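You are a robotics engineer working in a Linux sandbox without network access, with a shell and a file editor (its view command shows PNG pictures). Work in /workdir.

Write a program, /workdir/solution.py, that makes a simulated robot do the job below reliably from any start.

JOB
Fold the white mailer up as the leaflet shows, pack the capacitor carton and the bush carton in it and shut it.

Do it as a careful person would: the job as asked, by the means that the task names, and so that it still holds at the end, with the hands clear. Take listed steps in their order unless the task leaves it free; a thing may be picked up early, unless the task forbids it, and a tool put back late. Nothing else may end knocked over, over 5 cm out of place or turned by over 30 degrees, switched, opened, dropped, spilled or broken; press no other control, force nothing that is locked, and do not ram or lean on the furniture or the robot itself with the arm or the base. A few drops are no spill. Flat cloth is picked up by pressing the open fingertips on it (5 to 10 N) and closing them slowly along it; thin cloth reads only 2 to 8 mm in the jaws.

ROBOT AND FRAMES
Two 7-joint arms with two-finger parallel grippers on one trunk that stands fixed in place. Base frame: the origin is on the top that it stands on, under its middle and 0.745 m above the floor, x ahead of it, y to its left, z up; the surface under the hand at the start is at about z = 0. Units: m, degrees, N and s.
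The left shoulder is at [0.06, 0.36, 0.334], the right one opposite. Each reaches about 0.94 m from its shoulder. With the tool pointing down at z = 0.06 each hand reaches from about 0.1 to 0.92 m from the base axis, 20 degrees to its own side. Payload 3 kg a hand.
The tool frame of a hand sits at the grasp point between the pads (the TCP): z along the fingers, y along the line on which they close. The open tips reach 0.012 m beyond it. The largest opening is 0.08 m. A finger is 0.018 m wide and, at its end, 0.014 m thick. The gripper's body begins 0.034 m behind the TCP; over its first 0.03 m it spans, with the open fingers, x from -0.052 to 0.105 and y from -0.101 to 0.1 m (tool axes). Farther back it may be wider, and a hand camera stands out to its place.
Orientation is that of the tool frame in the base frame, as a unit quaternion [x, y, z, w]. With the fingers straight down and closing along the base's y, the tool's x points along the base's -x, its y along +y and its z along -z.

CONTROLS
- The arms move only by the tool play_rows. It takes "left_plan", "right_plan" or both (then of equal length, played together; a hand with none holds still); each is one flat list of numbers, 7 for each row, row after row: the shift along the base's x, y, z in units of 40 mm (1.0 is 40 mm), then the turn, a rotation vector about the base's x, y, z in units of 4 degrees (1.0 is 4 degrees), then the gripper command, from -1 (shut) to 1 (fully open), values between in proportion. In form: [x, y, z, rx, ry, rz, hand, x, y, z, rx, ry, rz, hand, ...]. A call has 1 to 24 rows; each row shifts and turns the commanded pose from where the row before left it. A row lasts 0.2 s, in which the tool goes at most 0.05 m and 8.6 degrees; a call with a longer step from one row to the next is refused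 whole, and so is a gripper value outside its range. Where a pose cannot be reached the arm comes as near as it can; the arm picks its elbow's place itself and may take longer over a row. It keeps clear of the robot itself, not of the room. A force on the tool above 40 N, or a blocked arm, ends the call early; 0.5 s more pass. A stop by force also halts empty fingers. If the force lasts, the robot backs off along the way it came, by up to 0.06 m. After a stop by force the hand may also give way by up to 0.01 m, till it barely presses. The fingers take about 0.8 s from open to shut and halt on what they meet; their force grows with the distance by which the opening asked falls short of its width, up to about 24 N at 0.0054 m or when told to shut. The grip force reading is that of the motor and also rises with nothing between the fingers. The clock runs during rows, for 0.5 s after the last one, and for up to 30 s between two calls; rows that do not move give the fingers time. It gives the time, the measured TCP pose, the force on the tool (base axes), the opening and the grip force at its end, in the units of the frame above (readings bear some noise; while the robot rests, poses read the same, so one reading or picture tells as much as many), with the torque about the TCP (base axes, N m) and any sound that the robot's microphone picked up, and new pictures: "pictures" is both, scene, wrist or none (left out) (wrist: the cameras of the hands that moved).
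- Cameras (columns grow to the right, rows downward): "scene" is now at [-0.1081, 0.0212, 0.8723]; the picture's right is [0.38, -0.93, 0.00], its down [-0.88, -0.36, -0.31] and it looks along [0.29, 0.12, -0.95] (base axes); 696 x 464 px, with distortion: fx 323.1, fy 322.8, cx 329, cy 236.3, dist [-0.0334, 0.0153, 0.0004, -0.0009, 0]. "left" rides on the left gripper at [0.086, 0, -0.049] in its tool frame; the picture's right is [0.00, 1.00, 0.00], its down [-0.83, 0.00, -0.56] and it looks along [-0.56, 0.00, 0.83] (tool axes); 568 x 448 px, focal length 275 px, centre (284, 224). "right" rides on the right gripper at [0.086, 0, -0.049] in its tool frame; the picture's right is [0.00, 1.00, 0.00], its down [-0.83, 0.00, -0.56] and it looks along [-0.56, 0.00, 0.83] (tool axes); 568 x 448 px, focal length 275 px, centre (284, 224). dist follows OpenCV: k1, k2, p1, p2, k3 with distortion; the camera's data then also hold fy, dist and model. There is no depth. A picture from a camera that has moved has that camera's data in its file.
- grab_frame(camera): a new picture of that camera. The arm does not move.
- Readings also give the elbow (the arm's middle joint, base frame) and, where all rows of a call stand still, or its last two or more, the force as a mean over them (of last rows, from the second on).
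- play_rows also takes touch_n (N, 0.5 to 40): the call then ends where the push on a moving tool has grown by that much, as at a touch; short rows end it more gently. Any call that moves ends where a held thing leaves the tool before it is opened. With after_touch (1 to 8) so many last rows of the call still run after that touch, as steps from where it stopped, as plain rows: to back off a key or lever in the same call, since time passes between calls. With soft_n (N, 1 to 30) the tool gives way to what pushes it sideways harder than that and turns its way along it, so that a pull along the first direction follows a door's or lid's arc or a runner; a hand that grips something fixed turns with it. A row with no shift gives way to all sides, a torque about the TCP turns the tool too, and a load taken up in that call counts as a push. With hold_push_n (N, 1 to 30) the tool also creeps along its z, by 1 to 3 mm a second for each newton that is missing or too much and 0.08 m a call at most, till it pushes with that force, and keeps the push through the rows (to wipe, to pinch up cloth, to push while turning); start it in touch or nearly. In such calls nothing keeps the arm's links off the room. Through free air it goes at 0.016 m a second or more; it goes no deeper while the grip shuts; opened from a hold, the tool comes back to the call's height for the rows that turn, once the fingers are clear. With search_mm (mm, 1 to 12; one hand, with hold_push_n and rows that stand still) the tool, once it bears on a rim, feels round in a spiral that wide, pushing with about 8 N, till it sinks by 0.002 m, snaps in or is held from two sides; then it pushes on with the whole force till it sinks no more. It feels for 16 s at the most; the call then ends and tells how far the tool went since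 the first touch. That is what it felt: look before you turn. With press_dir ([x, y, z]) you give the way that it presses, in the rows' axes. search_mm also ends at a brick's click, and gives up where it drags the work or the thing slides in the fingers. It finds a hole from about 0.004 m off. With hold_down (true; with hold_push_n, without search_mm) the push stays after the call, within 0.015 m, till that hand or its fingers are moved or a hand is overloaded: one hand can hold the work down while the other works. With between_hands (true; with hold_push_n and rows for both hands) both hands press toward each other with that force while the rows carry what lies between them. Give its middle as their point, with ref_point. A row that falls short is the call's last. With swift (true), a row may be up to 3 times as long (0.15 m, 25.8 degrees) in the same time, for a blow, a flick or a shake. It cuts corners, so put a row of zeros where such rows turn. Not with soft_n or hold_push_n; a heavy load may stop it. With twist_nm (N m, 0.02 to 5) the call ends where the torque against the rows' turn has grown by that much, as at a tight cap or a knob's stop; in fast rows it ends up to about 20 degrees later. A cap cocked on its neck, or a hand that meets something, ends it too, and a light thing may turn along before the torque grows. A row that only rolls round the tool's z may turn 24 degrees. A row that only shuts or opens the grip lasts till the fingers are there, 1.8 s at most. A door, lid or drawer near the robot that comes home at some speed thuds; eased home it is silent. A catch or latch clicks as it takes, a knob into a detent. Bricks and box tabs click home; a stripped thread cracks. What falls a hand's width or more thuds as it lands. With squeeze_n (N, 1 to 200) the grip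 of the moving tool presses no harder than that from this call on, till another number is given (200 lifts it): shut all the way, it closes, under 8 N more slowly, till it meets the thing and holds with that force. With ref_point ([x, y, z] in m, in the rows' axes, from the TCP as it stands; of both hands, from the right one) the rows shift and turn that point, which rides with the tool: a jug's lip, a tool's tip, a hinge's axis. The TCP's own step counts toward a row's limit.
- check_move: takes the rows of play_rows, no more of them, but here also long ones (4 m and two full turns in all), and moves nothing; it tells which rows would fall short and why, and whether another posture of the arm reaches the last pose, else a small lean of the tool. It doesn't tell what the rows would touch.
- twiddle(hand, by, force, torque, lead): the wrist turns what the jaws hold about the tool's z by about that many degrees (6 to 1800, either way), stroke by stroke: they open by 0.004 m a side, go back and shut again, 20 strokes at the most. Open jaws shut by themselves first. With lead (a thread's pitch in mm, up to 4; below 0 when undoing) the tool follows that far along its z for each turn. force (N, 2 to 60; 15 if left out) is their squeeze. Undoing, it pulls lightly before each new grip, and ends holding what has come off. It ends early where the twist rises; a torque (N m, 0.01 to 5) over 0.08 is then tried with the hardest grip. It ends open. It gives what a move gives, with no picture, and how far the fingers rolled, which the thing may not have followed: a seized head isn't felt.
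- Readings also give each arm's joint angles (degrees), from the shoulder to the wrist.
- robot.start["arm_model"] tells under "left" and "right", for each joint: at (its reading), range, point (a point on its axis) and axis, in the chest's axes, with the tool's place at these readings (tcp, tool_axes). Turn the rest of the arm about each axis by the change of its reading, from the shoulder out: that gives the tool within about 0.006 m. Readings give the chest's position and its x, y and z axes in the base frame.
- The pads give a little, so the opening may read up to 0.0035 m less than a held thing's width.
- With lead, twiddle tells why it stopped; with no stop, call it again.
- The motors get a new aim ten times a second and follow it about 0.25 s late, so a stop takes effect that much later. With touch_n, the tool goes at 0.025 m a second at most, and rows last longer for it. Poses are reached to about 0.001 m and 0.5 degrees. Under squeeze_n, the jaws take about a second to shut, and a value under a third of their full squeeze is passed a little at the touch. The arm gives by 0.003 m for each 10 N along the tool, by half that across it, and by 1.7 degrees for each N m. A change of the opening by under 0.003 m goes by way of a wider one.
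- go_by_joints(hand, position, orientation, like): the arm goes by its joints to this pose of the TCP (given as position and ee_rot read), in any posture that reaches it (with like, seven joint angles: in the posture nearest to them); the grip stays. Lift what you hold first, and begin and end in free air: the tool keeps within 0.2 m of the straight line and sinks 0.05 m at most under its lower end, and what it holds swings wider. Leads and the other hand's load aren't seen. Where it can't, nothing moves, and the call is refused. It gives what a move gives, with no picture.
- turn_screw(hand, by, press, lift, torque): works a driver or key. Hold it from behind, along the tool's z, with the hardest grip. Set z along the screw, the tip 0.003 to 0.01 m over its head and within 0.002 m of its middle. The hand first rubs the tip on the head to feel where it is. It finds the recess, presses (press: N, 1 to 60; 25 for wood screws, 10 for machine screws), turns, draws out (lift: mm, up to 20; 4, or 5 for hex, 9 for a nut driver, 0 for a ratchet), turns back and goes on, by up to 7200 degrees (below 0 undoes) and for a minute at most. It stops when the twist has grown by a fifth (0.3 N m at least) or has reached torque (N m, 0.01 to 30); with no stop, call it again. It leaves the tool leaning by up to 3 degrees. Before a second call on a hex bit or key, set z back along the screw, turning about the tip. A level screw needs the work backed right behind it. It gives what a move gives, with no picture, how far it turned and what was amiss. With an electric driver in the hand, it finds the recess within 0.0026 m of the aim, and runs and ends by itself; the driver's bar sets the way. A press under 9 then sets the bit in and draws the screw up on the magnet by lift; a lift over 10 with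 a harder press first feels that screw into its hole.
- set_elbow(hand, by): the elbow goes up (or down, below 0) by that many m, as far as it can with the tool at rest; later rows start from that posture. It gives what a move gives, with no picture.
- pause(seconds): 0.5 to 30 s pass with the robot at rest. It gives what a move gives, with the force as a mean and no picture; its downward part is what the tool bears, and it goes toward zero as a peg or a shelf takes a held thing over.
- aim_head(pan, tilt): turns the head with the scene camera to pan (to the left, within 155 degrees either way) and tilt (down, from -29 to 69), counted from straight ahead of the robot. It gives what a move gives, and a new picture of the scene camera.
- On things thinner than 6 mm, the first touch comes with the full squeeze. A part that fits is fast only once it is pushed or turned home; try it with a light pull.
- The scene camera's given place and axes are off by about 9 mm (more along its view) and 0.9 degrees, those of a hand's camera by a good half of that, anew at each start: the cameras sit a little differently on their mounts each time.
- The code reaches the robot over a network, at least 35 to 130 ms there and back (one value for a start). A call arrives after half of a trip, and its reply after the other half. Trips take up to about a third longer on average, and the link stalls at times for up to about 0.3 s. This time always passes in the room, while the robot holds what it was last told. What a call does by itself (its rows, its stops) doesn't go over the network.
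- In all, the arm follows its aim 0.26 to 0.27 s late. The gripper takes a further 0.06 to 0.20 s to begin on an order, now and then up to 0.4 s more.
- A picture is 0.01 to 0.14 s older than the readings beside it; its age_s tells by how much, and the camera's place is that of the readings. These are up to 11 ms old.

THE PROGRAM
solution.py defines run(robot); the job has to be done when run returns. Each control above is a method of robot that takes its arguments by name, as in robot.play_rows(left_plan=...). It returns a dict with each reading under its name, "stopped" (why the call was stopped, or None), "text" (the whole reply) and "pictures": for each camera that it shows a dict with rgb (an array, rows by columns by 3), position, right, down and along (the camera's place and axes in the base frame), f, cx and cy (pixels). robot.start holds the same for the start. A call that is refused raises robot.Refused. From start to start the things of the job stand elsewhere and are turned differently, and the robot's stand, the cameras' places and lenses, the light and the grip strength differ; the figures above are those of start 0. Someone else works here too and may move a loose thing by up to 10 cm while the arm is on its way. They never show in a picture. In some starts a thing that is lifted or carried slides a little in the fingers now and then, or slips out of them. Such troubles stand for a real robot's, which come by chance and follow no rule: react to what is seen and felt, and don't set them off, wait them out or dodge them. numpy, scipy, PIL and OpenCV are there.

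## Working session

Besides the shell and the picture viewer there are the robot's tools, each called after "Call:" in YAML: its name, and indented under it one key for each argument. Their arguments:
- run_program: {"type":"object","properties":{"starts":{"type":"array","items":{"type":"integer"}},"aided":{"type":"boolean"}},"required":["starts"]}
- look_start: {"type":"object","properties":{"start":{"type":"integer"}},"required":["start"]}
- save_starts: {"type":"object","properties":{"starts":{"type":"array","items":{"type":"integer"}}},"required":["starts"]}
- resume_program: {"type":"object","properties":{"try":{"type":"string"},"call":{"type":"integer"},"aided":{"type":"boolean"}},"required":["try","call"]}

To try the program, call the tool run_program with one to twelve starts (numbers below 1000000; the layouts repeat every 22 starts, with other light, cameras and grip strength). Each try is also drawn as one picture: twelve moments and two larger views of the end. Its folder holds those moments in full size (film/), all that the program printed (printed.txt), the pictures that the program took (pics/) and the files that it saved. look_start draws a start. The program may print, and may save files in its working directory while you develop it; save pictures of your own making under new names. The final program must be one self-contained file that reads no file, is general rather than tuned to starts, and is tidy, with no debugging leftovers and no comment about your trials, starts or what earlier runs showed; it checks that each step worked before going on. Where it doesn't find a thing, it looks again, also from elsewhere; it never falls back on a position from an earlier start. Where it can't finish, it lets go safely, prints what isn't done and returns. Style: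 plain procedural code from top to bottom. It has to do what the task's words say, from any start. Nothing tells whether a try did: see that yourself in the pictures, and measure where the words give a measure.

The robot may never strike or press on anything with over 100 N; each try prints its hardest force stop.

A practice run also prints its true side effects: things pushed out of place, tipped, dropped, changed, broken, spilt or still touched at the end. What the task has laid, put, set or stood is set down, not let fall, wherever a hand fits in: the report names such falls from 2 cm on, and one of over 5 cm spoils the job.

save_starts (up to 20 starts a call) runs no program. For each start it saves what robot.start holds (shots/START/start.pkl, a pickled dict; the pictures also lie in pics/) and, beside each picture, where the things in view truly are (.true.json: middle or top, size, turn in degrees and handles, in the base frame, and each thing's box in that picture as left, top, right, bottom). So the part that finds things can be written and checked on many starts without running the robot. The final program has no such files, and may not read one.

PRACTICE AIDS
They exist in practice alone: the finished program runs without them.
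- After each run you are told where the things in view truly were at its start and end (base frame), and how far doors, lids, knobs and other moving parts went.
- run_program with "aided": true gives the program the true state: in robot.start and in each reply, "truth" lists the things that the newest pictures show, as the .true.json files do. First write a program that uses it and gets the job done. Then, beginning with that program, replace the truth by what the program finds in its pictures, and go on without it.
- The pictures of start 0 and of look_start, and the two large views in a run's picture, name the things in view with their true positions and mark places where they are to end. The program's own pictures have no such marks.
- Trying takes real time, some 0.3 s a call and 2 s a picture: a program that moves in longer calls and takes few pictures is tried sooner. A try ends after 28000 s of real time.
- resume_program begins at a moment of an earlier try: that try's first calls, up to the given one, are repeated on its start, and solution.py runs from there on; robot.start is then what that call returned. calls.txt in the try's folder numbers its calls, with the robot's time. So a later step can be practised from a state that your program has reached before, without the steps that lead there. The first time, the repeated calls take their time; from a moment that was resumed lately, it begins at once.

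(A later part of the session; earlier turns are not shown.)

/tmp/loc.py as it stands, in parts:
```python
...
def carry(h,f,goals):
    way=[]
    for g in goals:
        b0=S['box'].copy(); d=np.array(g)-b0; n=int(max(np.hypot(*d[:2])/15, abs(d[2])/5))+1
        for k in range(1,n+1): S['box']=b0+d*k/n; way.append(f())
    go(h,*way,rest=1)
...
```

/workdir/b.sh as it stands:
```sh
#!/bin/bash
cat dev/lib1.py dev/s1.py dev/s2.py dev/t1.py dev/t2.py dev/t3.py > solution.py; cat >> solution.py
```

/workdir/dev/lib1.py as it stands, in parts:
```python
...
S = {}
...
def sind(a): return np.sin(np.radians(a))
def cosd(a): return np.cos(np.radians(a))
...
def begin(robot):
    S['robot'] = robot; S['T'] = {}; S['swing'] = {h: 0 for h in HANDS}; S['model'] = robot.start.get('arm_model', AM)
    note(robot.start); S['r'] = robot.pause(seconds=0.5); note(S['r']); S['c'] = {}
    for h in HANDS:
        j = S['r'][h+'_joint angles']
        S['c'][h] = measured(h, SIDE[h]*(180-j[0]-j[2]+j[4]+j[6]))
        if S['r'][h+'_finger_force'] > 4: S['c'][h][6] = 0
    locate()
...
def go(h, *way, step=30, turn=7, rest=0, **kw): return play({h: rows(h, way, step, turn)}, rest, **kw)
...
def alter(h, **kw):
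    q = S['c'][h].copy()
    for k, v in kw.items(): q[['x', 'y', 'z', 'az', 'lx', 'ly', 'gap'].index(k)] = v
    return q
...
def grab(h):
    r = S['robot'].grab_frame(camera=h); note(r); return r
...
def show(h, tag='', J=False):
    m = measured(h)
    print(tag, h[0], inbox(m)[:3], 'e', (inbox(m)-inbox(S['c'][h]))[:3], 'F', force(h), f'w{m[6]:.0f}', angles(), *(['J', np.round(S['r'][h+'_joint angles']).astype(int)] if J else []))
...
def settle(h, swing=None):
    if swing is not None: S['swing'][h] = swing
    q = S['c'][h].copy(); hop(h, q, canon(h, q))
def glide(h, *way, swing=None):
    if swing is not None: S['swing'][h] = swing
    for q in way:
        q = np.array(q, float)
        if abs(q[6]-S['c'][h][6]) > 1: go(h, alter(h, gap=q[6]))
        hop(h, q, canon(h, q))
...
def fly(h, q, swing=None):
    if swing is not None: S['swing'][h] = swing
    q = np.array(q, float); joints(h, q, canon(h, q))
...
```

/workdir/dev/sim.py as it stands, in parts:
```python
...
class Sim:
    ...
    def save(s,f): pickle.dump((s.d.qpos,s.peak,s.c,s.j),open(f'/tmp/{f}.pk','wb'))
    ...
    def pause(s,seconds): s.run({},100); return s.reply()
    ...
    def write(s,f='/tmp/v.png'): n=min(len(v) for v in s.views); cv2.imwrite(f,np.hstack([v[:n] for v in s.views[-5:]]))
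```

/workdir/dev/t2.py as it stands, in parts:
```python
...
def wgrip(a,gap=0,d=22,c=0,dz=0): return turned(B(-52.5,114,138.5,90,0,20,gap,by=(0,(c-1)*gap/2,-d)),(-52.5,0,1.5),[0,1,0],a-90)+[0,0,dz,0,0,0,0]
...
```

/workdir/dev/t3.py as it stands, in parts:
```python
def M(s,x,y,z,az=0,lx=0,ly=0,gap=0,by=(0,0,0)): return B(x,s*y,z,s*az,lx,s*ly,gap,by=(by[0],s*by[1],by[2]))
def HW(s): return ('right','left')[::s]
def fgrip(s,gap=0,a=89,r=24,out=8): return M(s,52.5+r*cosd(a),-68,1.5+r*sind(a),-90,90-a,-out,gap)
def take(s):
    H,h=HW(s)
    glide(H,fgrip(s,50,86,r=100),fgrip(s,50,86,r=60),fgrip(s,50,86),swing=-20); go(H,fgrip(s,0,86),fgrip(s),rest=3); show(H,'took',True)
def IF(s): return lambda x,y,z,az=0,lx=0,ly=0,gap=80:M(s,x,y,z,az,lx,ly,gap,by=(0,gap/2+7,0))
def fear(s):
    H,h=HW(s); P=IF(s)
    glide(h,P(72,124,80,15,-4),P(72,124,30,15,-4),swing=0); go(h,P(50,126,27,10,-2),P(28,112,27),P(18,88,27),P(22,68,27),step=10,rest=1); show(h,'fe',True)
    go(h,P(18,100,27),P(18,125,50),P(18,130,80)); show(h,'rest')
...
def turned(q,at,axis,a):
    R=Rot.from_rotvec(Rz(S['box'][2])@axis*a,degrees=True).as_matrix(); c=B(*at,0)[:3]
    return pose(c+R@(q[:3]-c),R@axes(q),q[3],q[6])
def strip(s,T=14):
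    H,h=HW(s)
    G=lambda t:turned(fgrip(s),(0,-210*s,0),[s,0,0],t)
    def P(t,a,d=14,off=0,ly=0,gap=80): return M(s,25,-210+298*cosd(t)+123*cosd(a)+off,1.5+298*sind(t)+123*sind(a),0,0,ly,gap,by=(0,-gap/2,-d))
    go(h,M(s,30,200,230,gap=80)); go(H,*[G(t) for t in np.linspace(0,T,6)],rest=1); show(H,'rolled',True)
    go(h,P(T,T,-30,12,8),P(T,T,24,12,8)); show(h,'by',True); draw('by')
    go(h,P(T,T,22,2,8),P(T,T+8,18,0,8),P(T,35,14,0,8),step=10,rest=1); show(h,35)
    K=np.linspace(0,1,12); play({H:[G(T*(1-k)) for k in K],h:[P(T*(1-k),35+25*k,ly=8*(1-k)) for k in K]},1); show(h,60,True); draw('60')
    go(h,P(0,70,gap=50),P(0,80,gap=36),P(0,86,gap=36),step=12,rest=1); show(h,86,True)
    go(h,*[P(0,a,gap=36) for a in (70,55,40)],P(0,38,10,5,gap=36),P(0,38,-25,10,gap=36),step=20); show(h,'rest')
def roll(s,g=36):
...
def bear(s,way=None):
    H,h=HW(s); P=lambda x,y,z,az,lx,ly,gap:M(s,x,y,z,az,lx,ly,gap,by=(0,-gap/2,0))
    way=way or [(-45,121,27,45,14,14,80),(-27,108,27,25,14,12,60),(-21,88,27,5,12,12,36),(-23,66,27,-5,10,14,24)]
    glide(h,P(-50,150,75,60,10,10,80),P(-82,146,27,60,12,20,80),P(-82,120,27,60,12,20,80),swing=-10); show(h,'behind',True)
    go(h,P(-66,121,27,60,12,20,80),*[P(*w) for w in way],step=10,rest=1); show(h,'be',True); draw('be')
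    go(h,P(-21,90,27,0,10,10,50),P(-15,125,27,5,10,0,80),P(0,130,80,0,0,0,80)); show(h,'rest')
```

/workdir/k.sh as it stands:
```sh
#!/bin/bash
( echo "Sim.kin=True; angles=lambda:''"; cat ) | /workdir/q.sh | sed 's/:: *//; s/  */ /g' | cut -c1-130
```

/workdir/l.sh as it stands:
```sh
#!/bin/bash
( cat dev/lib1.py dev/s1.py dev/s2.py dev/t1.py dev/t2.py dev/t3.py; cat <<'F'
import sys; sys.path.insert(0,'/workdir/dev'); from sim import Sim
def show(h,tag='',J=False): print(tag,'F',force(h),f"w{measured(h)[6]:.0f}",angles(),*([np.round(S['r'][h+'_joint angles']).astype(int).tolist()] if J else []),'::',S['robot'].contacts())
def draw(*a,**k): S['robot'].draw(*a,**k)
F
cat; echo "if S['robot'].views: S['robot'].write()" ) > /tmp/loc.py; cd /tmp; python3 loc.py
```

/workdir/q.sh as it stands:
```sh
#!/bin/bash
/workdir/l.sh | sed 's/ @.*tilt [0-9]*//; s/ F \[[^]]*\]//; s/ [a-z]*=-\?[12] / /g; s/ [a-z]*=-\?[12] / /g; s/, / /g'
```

Call:
resume_program:
  try: "072_start0"
  call: 51
  aided: true

```text
start 0: the program ran to its end; ended at 259 s after 62 calls; force stops 0; side effects: spares mailer front is still touched; spares mailer right inner is still touched; picture: runs/078_start0/film.png
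truly, at the start (base frame, m): white mailer middle [0.19, -0.055, 0.002], turned 111.0 degrees; capacitor carton middle [0.035, 0.228, 0.009], turned -47.0 degrees; white mailer inside top [0.187, -0.057, 0.003], turned 111.0 degrees; bush carton middle [0.17, 0.215, 0.009], turned -129.0 degrees; mailer leaflet middle [0.495, -0.199, 0.133], turned -80.0 degrees; yellow t-shirt middle [0.311, 0.308, 0.032], its own corners (two of the hem, then the upper outer ends) [[0.29, 0.365, 0.001], [0.337, 0.315, 0.001], [0.301, 0.202, 0.004], [0.275, 0.28, 0.001]], the middle of its top edge [0.278, 0.293, 0.059], 18% lying open; switch base leaflet middle [0.579, 0.662, 0.468], turned -90.0 degrees; green shorts middle [0.601, 0.264, 0.031], its own corners (two of the hem, then the upper outer ends) [[0.638, 0.233, 0.001], [0.675, 0.33, 0.002], [0.484, 0.33, 0.002], [0.559, 0.211, 0.002]], the middle of its top edge [0.5, 0.178, 0.001], 22% lying open; white mailer left front ear middle [0.304, -0.127, 0.002], turned to -0.0 degrees (shut 90.0, open 0.0); white mailer front wall middle [0.267, -0.026, 0.002], turned to 0.0 degrees (shut 90.0, open 0.0); white mailer right front ear middle [0.227, 0.075, 0.002], turned to -0.0 degrees (shut 90.0, open 0.0); white mailer left outer wall middle [0.233, -0.165, 0.002], turned to -0.0 degrees (shut 90.0, open 0.0); white mailer left wall top middle [0.245, -0.196, 0.002], turned to 0.0 degrees (shut 90.0, open 0.0); white mailer left inner wall middle [0.256, -0.226, 0.002], turned to 0.0 degrees (shut 90.0, open 0.0)
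truly, at the end (base frame, m): white mailer middle [0.25, -0.077, 0.006], turned 90.0 degrees; capacitor carton middle [0.035, 0.228, 0.009], turned -47.0 degrees; white mailer inside top [0.246, -0.077, 0.007], turned 90.0 degrees; bush carton middle [0.17, 0.215, 0.009], turned -129.0 degrees; white mailer left front ear middle [0.304, -0.186, 0.033], turned to 0.4 degrees (shut 90.0, open 0.0); white mailer right inner wall middle [0.246, 0.069, 0.082], turned to 8.5 degrees (shut 90.0, open 0.0); white mailer front wall middle [0.303, -0.078, 0.037], turned to 86.1 degrees (shut 90.0, open 0.0); white mailer right wall top middle [0.248, 0.054, 0.053], turned to 9.3 degrees (shut 90.0, open 0.0); white mailer left outer wall middle [0.251, -0.195, 0.004], turned to 1.4 degrees (shut 90.0, open 0.0); white mailer right front ear middle [0.28, 0.01, 0.039], turned to 81.7 degrees (shut 90.0, open 0.0); white mailer right outer wall middle [0.249, 0.032, 0.029], turned to 44.5 degrees (shut 90.0, open 0.0); white mailer left wall top middle [0.251, -0.228, 0.004], turned to 1.3 degrees (shut 90.0, open 0.0); white mailer right back ear middle [0.204, 0.016, 0.04], turned to 65.2 degrees (shut 90.0, open 0.0); white mailer left back ear middle [0.186, -0.186, 0.027], turned to -0.1 degrees (shut 90.0, open 0.0); white mailer right lid wing middle [0.151, 0.018, 0.106], turned to -1.4 degrees (shut 90.0, open 0.0); white mailer left inner wall middle [0.251, -0.26, 0.005], turned to 1.3 degrees (shut 90.0, open 0.0)
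truly, parts that move: white mailer left front ear turns from 90 (shut) to 0 (open) degrees: -0 at the start, -0 to 0.5 on the way, 0.4 at the end; white mailer front wall turns from 90 (shut) to 0 (open) degrees: 0 at the start, 0 to 88.6 on the way, 86.1 at the end; white mailer right front ear turns from 90 (shut) to 0 (open) degrees: -0 at the start, -0 to 141.9 on the way, 81.7 at the end; white mailer left outer wall turns from 90 (shut) to 0 (open) degrees: -0 at the start, -0 to 2.5 on the way, 1.4 at the end; white mailer left wall top turns from 90 (shut) to 0 (open) degrees: 0 at the start, -0.5 to 4.7 on the way, 1.3 at the end; white mailer left inner wall turns from 90 (shut) to 0 (open) degrees: 0 at the start, 0 to 4 on the way, 1.3 at the end; white mailer left back ear turns from 90 (shut) to 0 (open) degrees: 0.1 at the start, -0.3 to 0.1 on the way, -0.1 at the end; white mailer back wall turns from 90 (shut) to 0 (open) degrees: 12.7 at the start, 12.7 to 134.4 on the way, 71.6 at the end
|+ fe=1 w=1 |- @[ 215. -110.   36.] -7 tilt 40 J [ 66 -20   6 167  40  20 -62]
134 l [ 31.3 107.2  84. ] e [1.5 0.7 0.2] F [1.3 0.6 4.3] w3 F=75 B=134 lid=2 |+ fe=1 w=1 |- @[ 226. -112.    2.] -7 tilt 0 J [ 55  21 -10 134  52  65 -86]
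open l [-43.4 105.6 116.3] e [ 0.9 -0.9 -1.3] F [0.2 0.2 0.7] w80 F=75 B=78 lid=1 |+ fe=1 o=1 |- @[248. -84.   2.] -2 tilt 0 J [ 71  -5   3 164  76  10 -89]
free l [ 40.2 150.1 140.2] e [0.2 0.1 0.2] F [0.2 0.5 0.3] w80 F=75 lid=1 |+ fe=1 o=1 |- @[248. -84.   2.] -2 tilt 0 J [ 51 -10   1 162   0  28 -68]
took r [ 53.1 -68.8  26.2] e [ 0.2 -0.8  0.7] F [-0.1 -0.4  1.8] w3 F=89 B=75 |+ fe=1 |- @[248. -86.   2.] -2 tilt 0 J [  6  14  25 170 -13  -7 -45]
behind l [-47.2 100.1  26.2] e [ 0.2  0.2 -0.5] F [1.  0.7 0.7] w80 F=88 B=74 |+ fe=1 |- @[250. -75.   2.] 0 tilt 0 J [  6  29  38 164 -29 -12 -52]
be l [-24.   54.4  30.4] e [-0.2 -0.1  0.3] F [0.8 0.4 0.9] w24 F=88 B=79 |+ fe=1 be=124 w=-2 |- @[250. -76.   2.] 0 tilt 0 J [  1  34  44 150 -60   6 -86]
rest l [-0.2 91.7 81.2] e [-0.2  1.7  1.2] F [-0.1  0.2  0.6] w80 F=88 B=75 |+ fe=1 be=62 w=-2 |- @[250. -75.   2.] 0 tilt 0
fe l [ 22.3 115.5  27.5] e [0.3 0.5 0.5] F [-0.5  0.2 -0.1] w80 F=88 |+ fe=142 be=62 w=-1 |- @[250. -75.   2.] 0 tilt 0 J [  52   15    3  157   -6    7 -119]
rest l [ 19.  176.4  80.4] e [ 1.  -0.6  0.4] F [-0.7 -0.2 -0.7] w80 F=88 |+ fe=72 be=62 w=-1 |- @[250. -75.   2.] 0 tilt 0
rolled r [ 53.2 -78.9  59.9] e [ 0.3 -0.5  0.8] F [-0.1 -0.6  1. ] w3 F=80 B=72 |+ fe=72 |- o=2 t=4 i=4 @[251. -80.  44.] 0 tilt 16 J [  11    4   33  164   95   14 -140]
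by l [ 25.8 167.2  84.3] e [ 0.8 -0.4 -0.8] F [0.  0.3 0.4] w80 F=80 B=72 |+ fe=72 be=62 |- o=2 t=5 i=4 @[251. -80.  44.] 0 tilt 16 J [  64   -1   -8  168   33    8 -157]
35 l [ 25.  138.3 136.2] e [ 0.  -0.   0.4] F [-0.3  1.8  0.3] w80 F=80 B=72 |+ fe=72 be=62 o=15 t=8 i=8 |- o=2 t=4 i=4 @[251. -80.  45.] 0 tilt 16
   !! ['stopped in row 12 (left hand): the arm was blocked (arm near the other arm); the commanded pose is now the measured one']
ABORT at [ 303.6 -144.3   31.2  -89.9    1.3   -9.9    2.7] r [ 53.6 -70.3  31.2] e [ 0.7 -2.3  5.7] F [ 0.1 -1.7  0.7] w3 F=86 |+ fe=82 be=65 o=44 t=9 i=8 w=-1 |- o=1 t=1 i=1 @[250. -77.   6.] 0 tilt 3 J [  -3   27   49  147  126  -15 -175]
ABORT at [275.7  43.6 104.1   0.1   0.2   1.7  80. ] l [ 25.7 117.6 104.1] e [ 0.7  8.1 10.1] F [ 0.2  1.8 -0.7] w80 F=86 |+ fe=82 be=65 o=44 t=9 i=8 w=-1 |- o=1 t=1 i=1 @[250. -77.   6.] 0 tilt 3 J [  56   -1    0  160    3   19 -127]
```

```bash
cd /workdir; ./k.sh <<'E'
H='right'; s=1
for sw in (-20,-45,-70):
  for y in (-66,-76,-86):
    begin(Sim((250,y,0))); fly(H,fgrip(1),sw); a=np.round(S['r'][H+'_joint angles']).astype(int)
    G=lambda t:turned(fgrip(s),(0,-210*s,0),[s,0,0],t)
    glide(H,G(14)); b=np.round(S['r'][H+'_joint angles']).astype(int); go(H,*[G(t) for t in np.linspace(14,0,12)]); show(H,f'{sw} {a} {b}',True)
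E
grep -n "" runs/078_start0/calls.txt | tail -14 | tr '\n' ';'
```

```text
-20 [ 10 15 21 167 -22 -5 -37] [-37 20 52 172 -36 -11 -41] w0 [10 15 23 168 -14 -5 -44] !Rleaf:8 !~r:2
-20 [ 9 15 21 168 -22 -6 -39] [-39 20 51 172 -41 -10 -40] w0 [8 15 23 168 -17 -6 -42] !Rleaf:7 !~r:2
-20 [ 7 15 21 169 -23 -6 -40] [-42 20 51 173 -45 -10 -39] w0 [7 15 22 169 -21 -6 -42] !Rleaf:5 !~r:2 !Rj4:173
-45 [ 9 16 17 165 -45 -4 -20] [-30 19 41 169 -56 -11 -25] w0 [10 16 17 166 -38 -5 -25] !Rleaf:8 !~r:2
-45 [ 9 16 16 166 -45 -5 -21] [-34 19 44 170 -56 -11 -28] w0 [9 15 17 167 -35 -5 -29] !Rleaf:7 !~r:2
-45 [ 8 16 15 167 -45 -5 -23] [-39 19 46 171 -55 -10 -31] w0 [8 15 18 168 -32 -6 -33] !Rleaf:5 !~r:2
-70 [ 3 18 20 162 -63 -2 -5] [ 10 17 1 162 -83 -22 5] w0 [45 24 -20 147 -117 -17 56] !Rleaf:8 !Rj5:117 !~r:1
-70 [ 2 18 19 163 -64 -2 -6] [ 9 17 0 163 -84 -22 4] w0 [43 23 -19 148 -116 -17 52] !Rleaf:7 !Rj5:116 !~r:1
-70 [ 2 17 17 163 -65 -3 -7] [ 8 17 -1 163 -86 -22 3] w0 [40 22 -19 150 -115 -16 49] !Rleaf:5 !Rj5:115 !~r:1
100:100 232.0 s go_by_joints;101:101 233.7 s go_by_joints;102:102 235.3 s go_by_joints;103:103 236.9 s go_by_joints;104:104 238.3 s go_by_joints;105:105 239.4 s go_by_joints;106:106 242.2 s play_rows;107:107 243.9 s play_rows;108:108 244.0 s grab_frame;109:109 245.7 s play_rows;110:110 249.5 s play_rows;111:111 251.3 s play_rows;112:112 253.6 s play_rows;113:113 258.6 s play_rows;
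```

```bash
cd /workdir; sed -i "s/go(H,\*\[G(t) for t in np.linspace(0,T,6)\],rest=1)/glide(H,G(T\/2),G(T),swing=-35)/; s/go(h,M(s,30,200,230,gap=80))/go(h,M(s,30,150,150,gap=80))/" dev/t3.py; ./b.sh <<'E'
def main():
    S['box']=np.array([250,-75,0.]); strip(1); roll(1); grab('left'); grab('right')
    go('left',alter('left',gap=30,y=S['c']['left'][1]),rest=2); go('left',alter('left',z=120)); show('left','end'); grab('left'); grab('right')
E
```

```text
(no output)
```

Call:
resume_program:
  try: "078_start0"
  call: 108
  aided: true

```text
start 0: the program ran to its end; ended at 278 s after 22 calls; force stops 0; side effects: spares mailer front is still touched; picture: runs/079_start0/film.png
truly, at the start (base frame, m): white mailer middle [0.19, -0.055, 0.002], turned 111.0 degrees; capacitor carton middle [0.035, 0.228, 0.009], turned -47.0 degrees; white mailer inside top [0.187, -0.057, 0.003], turned 111.0 degrees; bush carton middle [0.17, 0.215, 0.009], turned -129.0 degrees; mailer leaflet middle [0.495, -0.199, 0.133], turned -80.0 degrees; yellow t-shirt middle [0.311, 0.308, 0.032], its own corners (two of the hem, then the upper outer ends) [[0.29, 0.365, 0.001], [0.337, 0.315, 0.001], [0.301, 0.202, 0.004], [0.275, 0.28, 0.001]], the middle of its top edge [0.278, 0.293, 0.059], 18% lying open; switch base leaflet middle [0.579, 0.662, 0.468], turned -90.0 degrees; green shorts middle [0.601, 0.264, 0.031], its own corners (two of the hem, then the upper outer ends) [[0.638, 0.233, 0.001], [0.675, 0.33, 0.002], [0.484, 0.33, 0.002], [0.559, 0.211, 0.002]], the middle of its top edge [0.5, 0.178, 0.001], 22% lying open; white mailer left front ear middle [0.304, -0.127, 0.002], turned to -0.0 degrees (shut 90.0, open 0.0); white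 mailer front wall middle [0.267, -0.026, 0.002], turned to 0.0 degrees (shut 90.0, open 0.0); white mailer right front ear middle [0.227, 0.075, 0.002], turned to -0.0 degrees (shut 90.0, open 0.0); white mailer left outer wall middle [0.233, -0.165, 0.002], turned to -0.0 degrees (shut 90.0, open 0.0); white mailer left wall top middle [0.245, -0.196, 0.002], turned to 0.0 degrees (shut 90.0, open 0.0); white mailer left inner wall middle [0.256, -0.226, 0.002], turned to 0.0 degrees (shut 90.0, open 0.0)
truly, at the end (base frame, m): white mailer middle [0.25, -0.075, 0.002], turned 90.0 degrees; capacitor carton middle [0.035, 0.228, 0.009], turned -47.0 degrees; white mailer inside top [0.246, -0.075, 0.003], turned 90.0 degrees; bush carton middle [0.17, 0.215, 0.009], turned -129.0 degrees; white mailer left front ear middle [0.303, -0.183, 0.03], turned to 0.4 degrees (shut 90.0, open 0.0); white mailer front wall middle [0.303, -0.075, 0.031], turned to 88.7 degrees (shut 90.0, open 0.0); white mailer right lid wing middle [0.161, 0.023, 0.106], turned to -1.4 degrees (shut 90.0, open 0.0); white mailer left outer wall middle [0.25, -0.193, 0.002], turned to 0.6 degrees (shut 90.0, open 0.0); white mailer left wall top middle [0.25, -0.226, 0.002], turned to 1.2 degrees (shut 90.0, open 0.0); white mailer right back ear middle [0.204, 0.025, 0.034], turned to 47.3 degrees (shut 90.0, open 0.0); white mailer right front ear middle [0.281, 0.017, 0.03], turned to 72.1 degrees (shut 90.0, open 0.0); white mailer lid middle [0.161, -0.075, 0.106], turned to 0.4 degrees (shut 90.0, open 0.0); white mailer left back ear middle [0.188, -0.183, 0.028], turned to -0.2 degrees (shut 90.0, open 0.0); white mailer left inner wall middle [0.25, -0.258, 0.004], turned to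 1.3 degrees (shut 90.0, open 0.0); white mailer right outer wall middle [0.25, 0.043, 0.002], turned to 0.7 degrees (shut 90.0, open 0.0); white mailer back wall middle [0.188, -0.075, 0.03], turned to 70.9 degrees (shut 90.0, open 0.0)
truly, parts that move: white mailer left front ear turns from 90 (shut) to 0 (open) degrees: -0 at the start, -0 to 0.5 on the way, 0.4 at the end; white mailer front wall turns from 90 (shut) to 0 (open) degrees: 0 at the start, 0 to 88.8 on the way, 88.7 at the end; white mailer right front ear turns from 90 (shut) to 0 (open) degrees: -0 at the start, -0 to 141.9 on the way, 72.1 at the end; white mailer left outer wall turns from 90 (shut) to 0 (open) degrees: -0 at the start, -0 to 2.5 on the way, 0.6 at the end; white mailer left wall top turns from 90 (shut) to 0 (open) degrees: 0 at the start, -0.5 to 3.5 on the way, 1.2 at the end; white mailer left inner wall turns from 90 (shut) to 0 (open) degrees: 0 at the start, 0 to 3 on the way, 1.3 at the end; white mailer left back ear turns from 90 (shut) to 0 (open) degrees: 0.1 at the start, -0.3 to 0.1 on the way, -0.2 at the end; white mailer back wall turns from 90 (shut) to 0 (open) degrees: 12.7 at the start, 12.7 to 134.4 on the way, 70.9 at the end
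   hop refused it found no way there; nothing moved
rolled r [ 53.4 -77.4  58.5] e [ 0.5  1.  -0.6] F [0.1 0.2 0.8] w3 F=77 B=71 |+ fe=72 be=62 |- o=2 t=4 i=3 @[252. -80.  35.] 0 tilt 15 J [ -32   24   39  158 -106   -8   20]
by l [ 25.8 166.3  85.5] e [ 0.8 -1.3  0.4] F [-0.7 -0.6  0.2] w80 F=77 B=71 |+ fe=72 be=62 |- o=2 t=3 i=3 @[252. -81.  34.] 0 tilt 15 J [  59   -2   -3  168   33    8 -157]
35 l [ 23.4 139.6 136. ] e [-1.6  1.2  0.2] F [0.3 0.6 0.3] w80 F=77 B=71 |+ fe=72 be=62 |- o=2 t=3 i=3 @[251. -80.  34.] 0 tilt 15
60 l [ 23.7 109.8  93.7] e [-1.3  0.3 -0.3] F [0.  0.8 0.6] w80 F=89 |+ fe=72 be=62 o=1 w=-1 |- o=1 t=1 i=1 @[250. -75.   2.] 0 tilt 0 J [  51    2    5  158    0   20 -124]
86 l [ 23.2  79.1 110.7] e [-1.8  0.5  0.5] F [-0.1  0.3  0.9] w36 F=89 B=71 |+ fe=72 be=62 o=1 w=-1 |- o=1 t=1 i=1 @[250. -75.   2.] 0 tilt 0 J [  52    2    7  154    0   24 -121]
rest l [ 23.3 176.9 101.3] e [-1.7 -0.  -0.9] F [-1.  -0.3 -1. ] w36 F=89 B=71 |+ fe=72 be=62 o=1 |- o=1 t=1 i=1 @[250. -75.   2.] 0 tilt 0
90 l [-11.6 121.4 111.9] e [-3.4  1.4 -1.1] F [ 0.9  0.3 -0.1] w36 F=89 B=71 |+ fe=72 be=62 o=1 w=-1 |- t=1 i=1 @[250. -75.   2.] 0 tilt 0
a l [-13.   92.5  91.8] e [-1.   0.5 -0.2] F [-0.2  0.4  0.7] w36 F=89 B=71 |+ fe=72 be=62 o=1 w=-1 |- t=1 @[250. -75.   2.] 0 tilt 0
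b l [-13.   75.4  59.7] e [-1.   1.4 -0.3] F [-0.3  0.1  0.5] w36 F=89 B=71 |+ fe=72 be=62 o=1 w=-1 |- t=1 @[250. -75.   2.] 0 tilt 0 J [  42   11   19  155  -13   15 -107]
c l [-13.9  73.8  41.2] e [-1.9  0.8  1.2] F [ 0.3 -0.1 -0.5] w36 F=89 B=71 |+ fe=72 be=60 o=1 w=-1 |- t=1 @[250. -75.   2.] 0 tilt 0
d l [-12.7  74.8  20.3] e [-0.7  1.8  0.3] F [0.6 0.7 0. ] w36 F=89 B=71 |+ fe=72 be=55 o=1 w=-1 |- t=1 @[250. -75.   2.] 0 tilt 0
pinch l [-13.1  86.   21. ] e [-1.1  1.5  1. ] F [ 0.1 -0.1 -0.1] w0 F=89 B=71 |+ fe=72 be=55 o=1 w=-1 |- t=1 @[250. -75.   2.] 0 tilt 0
end l [-15.1  87.2 119.8] e [-3.1  2.7 -0.2] F [ 0.1  0.  -0.2] w30 F=89 B=71 |+ fe=72 be=47 o=1 w=-1 |- t=1 i=1 @[250. -75.   2.] 0 tilt 0
```

```bash
cd /workdir; ./k.sh <<'E'
H='right'; s=1
for a,out in ((89,3),(84,3),(84,8),(80,3)):
 for sw in (-25,-50):
  for y in (-70,):
    begin(Sim((246,y,0))); fly(H,fgrip(1,a=a,out=out),sw); J=[S['r'][H+'_joint angles']]
    G=lambda t:turned(fgrip(s,a=a-(a-80)*t/14,out=out),(0,-280*s,0),[s,0,0],t)
    for t in [*np.linspace(0,14,8),*np.linspace(14,0,8)]: go(H,G(t)); J.append(S['r'][H+'_joint angles'])
    J=np.round(J).astype(int); show(H,f'{a} {out} {sw} {J[0]} {J[8]} {J[-1]} {J[:,3].max()}')
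E
```

```text
89 3 -25 [ 20 13 14 166 -24 0 -32] [-64 23 82 170 -19 12 -53] [ 22 13 13 167 -20 0 -36] 170 w0 
89 3 -50 [ 10 15 19 164 -46 2 -16] [-64 26 79 169 -31 14 -46] [ 15 14 16 165 -36 1 -23] 169 w0 
84 3 -25 [ 0 15 32 164 -19 7 -39] [-64 22 85 170 -10 12 -60] [ 3 15 31 165 -14 7 -43] 170 w0 !Rleaf:3
84 3 -50 [-10 18 38 163 -37 9 -27] [-64 26 80 169 -28 13 -47] [ -7 17 36 163 -32 8 -30] 169 w0 !Rleaf:3
84 8 -25 [ -9 18 37 166 -22 2 -41] [-65 28 78 170 -25 10 -53] [ -9 17 37 166 -20 2 -42] 170 w0 !Rleaf:2
84 8 -50 [-15 20 38 164 -40 4 -27] [-66 31 75 169 -38 12 -45] [-14 19 38 164 -38 3 -29] 169 w0 !Rleaf:2
80 3 -25 [ -7 17 39 162 -13 12 -45] [-64 20 87 170 -3 11 -65] [ -5 16 38 163 -9 12 -48] 170 w0 !Rleaf:-4
80 3 -50 [-17 20 45 161 -29 14 -34] [-64 24 81 169 -24 13 -50] [-15 19 44 162 -26 13 -37] 169 w0 !Rleaf:-4
```

```bash
cd /workdir; python3 - <<'E'
p='dev/t3.py'; s=open(p).read()
s=s.replace("def fgrip(s,gap=0,a=89,r=24,out=8): return M(s,52.5+r*cosd(a),-68,","def fgrip(s,gap=0,a=87,r=24,out=5): return M(s,52.5+r*cosd(a),S.get('gy',-72),")
s=s.replace("turned(fgrip(s),(0,-210*s,0),[s,0,0],t)","turned(fgrip(s,a=87-8*t/T),(0,-280*s,0),[s,0,0],t)").replace("-210+298*cosd(t)","-280+368*cosd(t)").replace("1.5+298*sind(t)","1.5+368*sind(t)")
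s=s.replace("glide(H,G(T/2),G(T),swing=-35)","go(H,*[G(t) for t in np.linspace(0,T,8)],rest=1)").replace("fgrip(s,50,86),swing=-20","fgrip(s,50,86),swing=-30")
open(p,'w').write(s)
E
./q.sh <<'E' | tail -n +7 | sed 's/::  *//; s/ |-//' | cut -c1-140
begin(Sim((248,-76,0),{'front wall':145,'back wall':150})); fly('left',[300,60,150,20,0,0,80])
fly('right',[320,-170,130,-100,0,0,80]); take(1);  bear(1); fear(1); S['robot'].save('ears'); strip(1); roll(1);  S['robot'].save('roll')
E
grep -n "" runs/078_start0/calls.txt | sed -n 72,92p | cut -d: -f2 | tr '\n' ';'
```

```text
rolled w3 F=66 B=79 |+ fe=78 be=67 [-67 27 80 169 -26 14 -52] !Rleaf:5
by w80 F=66 B=79 |+ fe=78 be=67 [61 -6 -7 169 21 11 -147] 
35 w80 F=66 B=78 |+ fe=78 be=67 o=16 t=6 i=5 
60 w80 F=87 B=72 |+ fe=85 be=75 o=53 t=7 i=6 [55 2 1 158 0 20 -123] !Rleaf:5
86 w36 F=87 B=72 |+ fe=89 be=86 o=79 t=7 i=7 [57 2 2 153 0 24 -121] !gap22L.bodyR.wrist
rest w36 F=87 B=72 |+ fe=83 be=68 o=41 !gap22L.bodyR.wrist
90 w36 F=87 B=72 |+ fe=89 be=88 o=85 t=6 i=5 !Lpole:0 !Lj4:174
a w36 F=87 B=72 |+ fe=90 be=90 o=90 t=32 i=9 
b w36 F=87 B=72 |+ fe=90 be=91 o=90 t=67 i=32 [60 10 4 155 -3 15 -114] !gap24L.bodyR.body
c w36 F=87 B=73 |+ fe=90 be=89 o=87 t=76 i=57 !gap23L.bodyR.body
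d w36 F=87 B=73 |+ fe=90 be=89 o=88 t=75 i=75 !gap22L.bodyR.body
pinch w8 F=87 B=73 |+ fe=90 be=90 o=89 t=72 i=109 !gap22L.bodyR.body
72 187.9 s pause;73 190.2 s play_rows;74 191.6 s play_rows;75 193.6 s play_rows;76 195.8 s play_rows;77 196.7 s go_by_joints;78 199.1 s go_by_joints;79 200.3 s play_rows;80 201.5 s go_by_joints;81 202.8 s go_by_joints;82 204.1 s go_by_joints;83 205.7 s go_by_joints;84 207.4 s go_by_joints;85 210.1 s go_by_joints;86 211.5 s go_by_joints;87 212.9 s go_by_joints;88 214.2 s go_by_joints;89 216.3 s play_rows;90 217.3 s play_rows;91 217.3 s grab_frame;92 218.8 s go_by_joints;
```

```bash
cd /workdir; ./b.sh <<'E'
def main():
    settle('left',0); fly('right',[320,-170,130,-100,0,0,80]); take(1); carry('right',lambda:fgrip(1),[(248,-76,0)]); bear(1); fear(1); strip(1); roll(1); grab('left'); grab('right')
    go('left',alter('left',gap=30,y=S['c']['left'][1]),rest=2); go('left',alter('left',z=120)); show('left','end'); grab('left'); grab('right')
E
```

```text
(no output)
```

Call:
resume_program:
  try: "078_start0"
  call: 79
  aided: true

```text
start 0: the program ran to its end; ended at 281 s after 49 calls; force stops 0; side effects: spares mailer front is still touched; picture: runs/080_start0/film.png
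truly, at the start (base frame, m): white mailer middle [0.19, -0.055, 0.002], turned 111.0 degrees; capacitor carton middle [0.035, 0.228, 0.009], turned -47.0 degrees; white mailer inside top [0.187, -0.057, 0.003], turned 111.0 degrees; bush carton middle [0.17, 0.215, 0.009], turned -129.0 degrees; mailer leaflet middle [0.495, -0.199, 0.133], turned -80.0 degrees; yellow t-shirt middle [0.311, 0.308, 0.032], its own corners (two of the hem, then the upper outer ends) [[0.29, 0.365, 0.001], [0.337, 0.315, 0.001], [0.301, 0.202, 0.004], [0.275, 0.28, 0.001]], the middle of its top edge [0.278, 0.293, 0.059], 18% lying open; switch base leaflet middle [0.579, 0.662, 0.468], turned -90.0 degrees; green shorts middle [0.601, 0.264, 0.031], its own corners (two of the hem, then the upper outer ends) [[0.638, 0.233, 0.001], [0.675, 0.33, 0.002], [0.484, 0.33, 0.002], [0.559, 0.211, 0.002]], the middle of its top edge [0.5, 0.178, 0.001], 22% lying open; white mailer left front ear middle [0.304, -0.127, 0.002], turned to -0.0 degrees (shut 90.0, open 0.0); white mailer front wall middle [0.267, -0.026, 0.002], turned to 0.0 degrees (shut 90.0, open 0.0); white mailer right front ear middle [0.227, 0.075, 0.002], turned to -0.0 degrees (shut 90.0, open 0.0); white mailer left outer wall middle [0.233, -0.165, 0.002], turned to -0.0 degrees (shut 90.0, open 0.0); white mailer left wall top middle [0.245, -0.196, 0.002], turned to 0.0 degrees (shut 90.0, open 0.0); white mailer left inner wall middle [0.256, -0.226, 0.002], turned to 0.0 degrees (shut 90.0, open 0.0)
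truly, at the end (base frame, m): white mailer middle [0.247, -0.078, 0.002], turned 90.0 degrees; capacitor carton middle [0.035, 0.228, 0.009], turned -47.0 degrees; white mailer inside top [0.243, -0.078, 0.004], turned 90.0 degrees; bush carton middle [0.17, 0.215, 0.009], turned -129.0 degrees; white mailer left front ear middle [0.301, -0.186, 0.029], turned to 0.5 degrees (shut 90.0, open 0.0); white mailer right inner wall middle [0.248, 0.027, 0.071], turned to 63.6 degrees (shut 90.0, open 0.0); white mailer front wall middle [0.302, -0.078, 0.031], turned to 86.4 degrees (shut 90.0, open 0.0); white mailer left outer wall middle [0.247, -0.196, 0.002], turned to 0.8 degrees (shut 90.0, open 0.0); white mailer right wall top middle [0.248, 0.05, 0.051], turned to 32.2 degrees (shut 90.0, open 0.0); white mailer right lid wing middle [0.149, 0.02, 0.103], turned to -0.6 degrees (shut 90.0, open 0.0); white mailer right back ear middle [0.202, 0.016, 0.037], turned to 66.4 degrees (shut 90.0, open 0.0); white mailer left wall top middle [0.247, -0.229, 0.002], turned to 1.2 degrees (shut 90.0, open 0.0); white mailer right front ear middle [0.279, 0.01, 0.032], turned to 83.0 degrees (shut 90.0, open 0.0); white mailer right outer wall middle [0.248, 0.03, 0.025], turned to 48.4 degrees (shut 90.0, open 0.0); white mailer left back ear middle [0.183, -0.186, 0.027], turned to -0.0 degrees (shut 90.0, open 0.0); white mailer lid middle [0.149, -0.078, 0.102], turned to 0.2 degrees (shut 90.0, open 0.0)
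truly, parts that move: white mailer left front ear turns from 90 (shut) to 0 (open) degrees: -0 at the start, -0 to 0.7 on the way, 0.5 at the end; white mailer front wall turns from 90 (shut) to 0 (open) degrees: 0 at the start, 0 to 86.6 on the way, 86.4 at the end; white mailer right front ear turns from 90 (shut) to 0 (open) degrees: -0 at the start, -0 to 139.8 on the way, 83 at the end; white mailer left outer wall turns from 90 (shut) to 0 (open) degrees: -0 at the start, -0 to 2.5 on the way, 0.8 at the end; white mailer left wall top turns from 90 (shut) to 0 (open) degrees: 0 at the start, -0.5 to 2.1 on the way, 1.2 at the end; white mailer left inner wall turns from 90 (shut) to 0 (open) degrees: 0 at the start, 0 to 1.7 on the way, 1.3 at the end; white mailer left back ear turns from 90 (shut) to 0 (open) degrees: 0.1 at the start, -0.3 to 0.1 on the way, -0 at the end; white mailer back wall turns from 90 (shut) to 0 (open) degrees: 12.7 at the start, 12.7 to 134.4 on the way, 64.9 at the end
 81. ] e [-0.7  0.9  1. ] F [-0.1  0.6 -0.2] w80 F=87 B=76 lid=1 |+ fe=1 be=62 |- @[248. -78.   2.] 0 tilt 0
fe l [ 22.4 115.4  27.3] e [0.4 0.4 0.3] F [-0.4  0.8  1.5] w79 F=87 |+ fe=140 be=61 |- @[248. -78.   2.] 0 tilt 0 J [  52   16    3  157   -5    7 -120]
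rest l [ 18.6 175.3  80.8] e [ 0.6 -1.7  0.8] F [ 0.1 -0.3  1.5] w80 F=87 |+ fe=71 be=61 |- @[248. -78.   2.] 0 tilt 0
rolled r [ 58.4 -85.2  74.9] e [ 1.3 -1.   0.2] F [-0.1  0.1  0.3] w3 F=64 B=72 |+ fe=71 be=61 |- fe=1 o=2 t=2 i=2 @[250. -85.  55.] 1 tilt 20 J [-67  28  80 169 -27  14 -52]
by l [ 26.4 163.6 102.5] e [ 1.4 -1.9  0.4] F [-0.2  0.3  0.1] w80 F=64 B=72 |+ fe=71 be=61 |- fe=1 o=2 t=2 i=2 @[251. -85.  55.] 1 tilt 20 J [  59   -6   -4  169   23   11 -148]
35 l [ 24.4 136.4 152.9] e [-0.6  0.1  0.1] F [-0.3  0.8  0.8] w80 F=65 B=72 |+ fe=71 be=61 o=14 t=8 i=8 |- fe=1 o=2 t=2 i=2 @[250. -85.  56.] 0 tilt 20
60 l [ 24.8 108.8  94.5] e [-0.2 -0.7  0.5] F [-0.1  3.1  2.6] w80 F=86 |+ fe=82 be=65 o=46 t=14 i=13 |- o=1 t=1 i=1 @[246. -79.   2.] 1 tilt 0 J [  53    2    4  158   -1   20 -122]
86 l [ 24.8  77.8 110.3] e [-0.2 -0.8  0.1] F [0.5 0.6 0.1] w36 F=86 |+ fe=88 be=83 o=78 t=11 i=7 |- o=1 t=1 i=1 @[246. -79.   2.] 1 tilt 0 J [  54    2    6  153   -1   24 -120]
rest l [ 24.4 175.8 101. ] e [-0.6 -1.1 -1.2] F [-0.2 -0.2  0.2] w36 F=86 B=65 |+ fe=79 be=61 o=35 t=4 i=1 |- o=1 t=1 i=1 @[247. -78.   2.] 0 tilt 0
90 l [ -9.8 120.3 112.2] e [-1.5  0.3 -0.8] F [ 0.9  0.4 -0.4] w36 F=86 |+ fe=88 be=86 o=83 t=10 i=5 |- o=1 t=1 i=1 @[246. -79.   2.] 1 tilt 0
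a l [-11.7  91.5  92.3] e [ 0.3 -0.5  0.3] F [ 1.9 -0.1  3.1] w36 F=86 |+ fe=90 be=91 o=90 t=29 i=14 |- o=1 t=1 i=1 @[247. -79.   2.] 0 tilt 0
b l [-11.6  73.6  61.3] e [ 0.4 -0.4  1.3] F [0.4 1.3 4.1] w36 F=86 B=64 |+ fe=90 be=96 o=90 t=64 i=34 |- o=1 t=1 @[247. -79.   2.] 0 tilt 0 J [  67   10   -3  155    2   14 -117]
c l [-12.9  72.1  41.4] e [-0.9 -0.9  1.4] F [-0.2 -0.4  2.6] w36 F=86 B=64 |+ fe=89 be=88 o=87 t=62 i=71 |- o=1 t=1 @[247. -79.   2.] 0 tilt 0
d l [-11.2  72.4  21.7] e [ 0.8 -0.6  1.7] F [-0.3 -1.8  2.8] w36 F=86 B=64 |+ fe=89 be=88 o=88 t=55 i=94 |- o=1 t=1 @[247. -78.   2.] 0 tilt 0
pinch l [-10.2  81.4  22.3] e [ 1.8 -3.1  2.3] F [ 2.4 -7.5  0.6] w19 F=86 B=65 |+ fe=89 be=89 o=90 t=50 i=115 |- o=1 t=1 @[247. -75.   2.] -1 tilt 0
   resync left [ 2.6 -6.6  3.7]
   resync left [-3.7  8.  -3.5]
end l [-13.1  85.9 116.5] e [0. 0. 0.] F [0.  0.  0.7] w30 F=86 |+ fe=83 be=66 o=48 t=32 i=64 |- o=1 t=1 @[247. -78.   2.] 0 tilt 0
```

```bash
cd /workdir; ./b.sh <<'E'
def main():
    h='left'; S['box']=np.array([226,-112,-7.])
    def rel(t):
        go(h,wgrip(120),wgrip(105),wgrip(94),step=15,rest=1); go(h,wgrip(94,80,c=1),rest=3); grab('scene'); show(h,t)
    def fold(a): go(h,wgrip(94),rest=3); go(h,wgrip(105),wgrip(120),wgrip(135),wgrip(a),step=12,rest=1); show(h,a)
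    for k in range(2): S['robot'].pause(seconds=30)
    rel(85); fold(135)
    for k in range(4): S['robot'].pause(seconds=30)
    rel(205)
E
```

```text
(no output)
```

Call:
resume_program:
  try: "078_start0"
  call: 72
  aided: true

```text
start 0: the program ran to its end; ended at 387 s after 15 calls; force stops 0; side effects: none; picture: runs/081_start0/film.png
truly, at the start (base frame, m): white mailer middle [0.19, -0.055, 0.002], turned 111.0 degrees; capacitor carton middle [0.035, 0.228, 0.009], turned -47.0 degrees; white mailer inside top [0.187, -0.057, 0.003], turned 111.0 degrees; bush carton middle [0.17, 0.215, 0.009], turned -129.0 degrees; mailer leaflet middle [0.495, -0.199, 0.133], turned -80.0 degrees; yellow t-shirt middle [0.311, 0.308, 0.032], its own corners (two of the hem, then the upper outer ends) [[0.29, 0.365, 0.001], [0.337, 0.315, 0.001], [0.301, 0.202, 0.004], [0.275, 0.28, 0.001]], the middle of its top edge [0.278, 0.293, 0.059], 18% lying open; switch base leaflet middle [0.579, 0.662, 0.468], turned -90.0 degrees; green shorts middle [0.601, 0.264, 0.031], its own corners (two of the hem, then the upper outer ends) [[0.638, 0.233, 0.001], [0.675, 0.33, 0.002], [0.484, 0.33, 0.002], [0.559, 0.211, 0.002]], the middle of its top edge [0.5, 0.178, 0.001], 22% lying open; white mailer left front ear middle [0.304, -0.127, 0.002], turned to -0.0 degrees (shut 90.0, open 0.0); white mailer front wall middle [0.267, -0.026, 0.002], turned to 0.0 degrees (shut 90.0, open 0.0); white mailer right front ear middle [0.227, 0.075, 0.002], turned to -0.0 degrees (shut 90.0, open 0.0); white mailer left outer wall middle [0.233, -0.165, 0.002], turned to -0.0 degrees (shut 90.0, open 0.0); white mailer left wall top middle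 [0.245, -0.196, 0.002], turned to 0.0 degrees (shut 90.0, open 0.0); white mailer left inner wall middle [0.256, -0.226, 0.002], turned to 0.0 degrees (shut 90.0, open 0.0)
truly, at the end (base frame, m): white mailer middle [0.228, -0.107, 0.002], turned 84.0 degrees; capacitor carton middle [0.035, 0.228, 0.009], turned -47.0 degrees; white mailer inside top [0.224, -0.107, 0.003], turned 84.0 degrees; bush carton middle [0.17, 0.215, 0.009], turned -129.0 degrees; white mailer right lid wing middle [0.163, -0.002, 0.11], turned to 1.3 degrees (shut 90.0, open 0.0); white mailer right back ear middle [0.181, 0.006, 0.029], turned to -0.5 degrees (shut 90.0, open 0.0); white mailer lid middle [0.153, -0.1, 0.109], turned to 0.2 degrees (shut 90.0, open 0.0); white mailer tuck flap middle [0.137, -0.098, 0.184], turned to 0.2 degrees (shut 90.0, open 0.0); white mailer right outer wall middle [0.24, 0.01, 0.002], turned to 0.4 degrees (shut 90.0, open 0.0); white mailer right wall top middle [0.243, 0.043, 0.002], turned to -0.0 degrees (shut 90.0, open 0.0); white mailer right front ear middle [0.299, -0.006, 0.029], turned to 0.9 degrees (shut 90.0, open 0.0); white mailer back wall middle [0.17, -0.101, 0.031], turned to 77.9 degrees (shut 90.0, open 0.0); white mailer right inner wall middle [0.247, 0.075, 0.002], turned to -0.0 degrees (shut 90.0, open 0.0); mailer leaflet middle [0.529, -0.197, 0.133], turned -89.0 degrees; white mailer left front ear middle [0.277, -0.22, 0.029], turned to 0.4 degrees (shut 90.0, open 0.0); white mailer front wall middle [0.288, -0.113, 0.03], turned to 74.3 degrees (shut 90.0, open 0.0)
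truly, parts that move: white mailer left front ear turns from 90 (shut) to 0 (open) degrees: -0 at the start, -0 to 0.5 on the way, 0.4 at the end; white mailer front wall turns from 90 (shut) to 0 (open) degrees: 0 at the start, 0 to 75 on the way, 74.3 at the end; white mailer right front ear turns from 90 (shut) to 0 (open) degrees: -0 at the start, -0 to 1.1 on the way, 0.9 at the end; white mailer left outer wall turns from 90 (shut) to 0 (open) degrees: -0 at the start, -0 to 2.5 on the way, 0.3 at the end; white mailer left wall top turns from 90 (shut) to 0 (open) degrees: 0 at the start, -0.5 to 0 on the way, -0.4 at the end; white mailer left inner wall turns from 90 (shut) to 0 (open) degrees: 0 at the start, 0 to 0.6 on the way, 0.4 at the end; white mailer left back ear turns from 90 (shut) to 0 (open) degrees: 0.1 at the start, 0.1 to 0.1 on the way, 0.1 at the end; white mailer back wall turns from 90 (shut) to 0 (open) degrees: 12.7 at the start, 12.7 to 134.6 on the way, 77.9 at the end
85 l [-45.3 106.4 118.3] e [-0.9 -0.1  0.8] F [ 0.  -0.2  0.2] w79 F=75 B=78 lid=1 |+ fe=1 w=1 |- @[ 229. -111.    2.] -6 tilt 0
135 l [ 27.2 106.6  85.7] e [-2.5  0.2  1.9] F [ 0.2 -0.8  2.5] w2 F=74 B=133 lid=2 |+ fe=1 |- @[ 225. -108.    2.] -6 tilt 0
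205 l [-45.4 106.8 118.7] e [-1.   0.4  1.2] F [-0.2  0.1  0.1] w80 F=74 B=78 |+ fe=1 w=1 |- @[ 228. -107.    2.] -6 tilt 0
```

```bash
cd /workdir; grep -a -h "F=1[3-9][0-9]" runs/0[345]*/printed.txt | sed 's/ e \[[^]]*\]//' | cut -c1-150 | sort -t= -k2 | tail -6; grep -a MOVED runs/07[5-9]*/printed.txt runs/08*/printed.txt | cut -c1-150
```

```text
130 l [30.9 30.6 32.3] F [2.2 2.2 2. ] w0 F=130 |+ |- @[ 200. -136.    2.] 0 tilt 0
136 l [27.5 31.6 29.9] F [2.6 2.1 5. ] w0 F=135 |+ fe=-2 |- fe=-2 @[ 200. -136.    2.] 0 tilt 0
142 l [25.8 31.7 27.3] F [10.1 -0.3  3.9] w0 F=139 |+ fe=-8 |- fe=-8 @[ 200. -135.    2.] 0 tilt 0
150 l [24.3 30.4 25.4] F [11.2  4.7 16.9] w0 F=143 |+ fe=-17 |- fe=-17 @[ 200. -135.    2.] 0 tilt 0
runs/078_start0/printed.txt:   MOVED mailer leaflet [0.495, -0.199, 0.133] [0.529, -0.197, 0.133]
```

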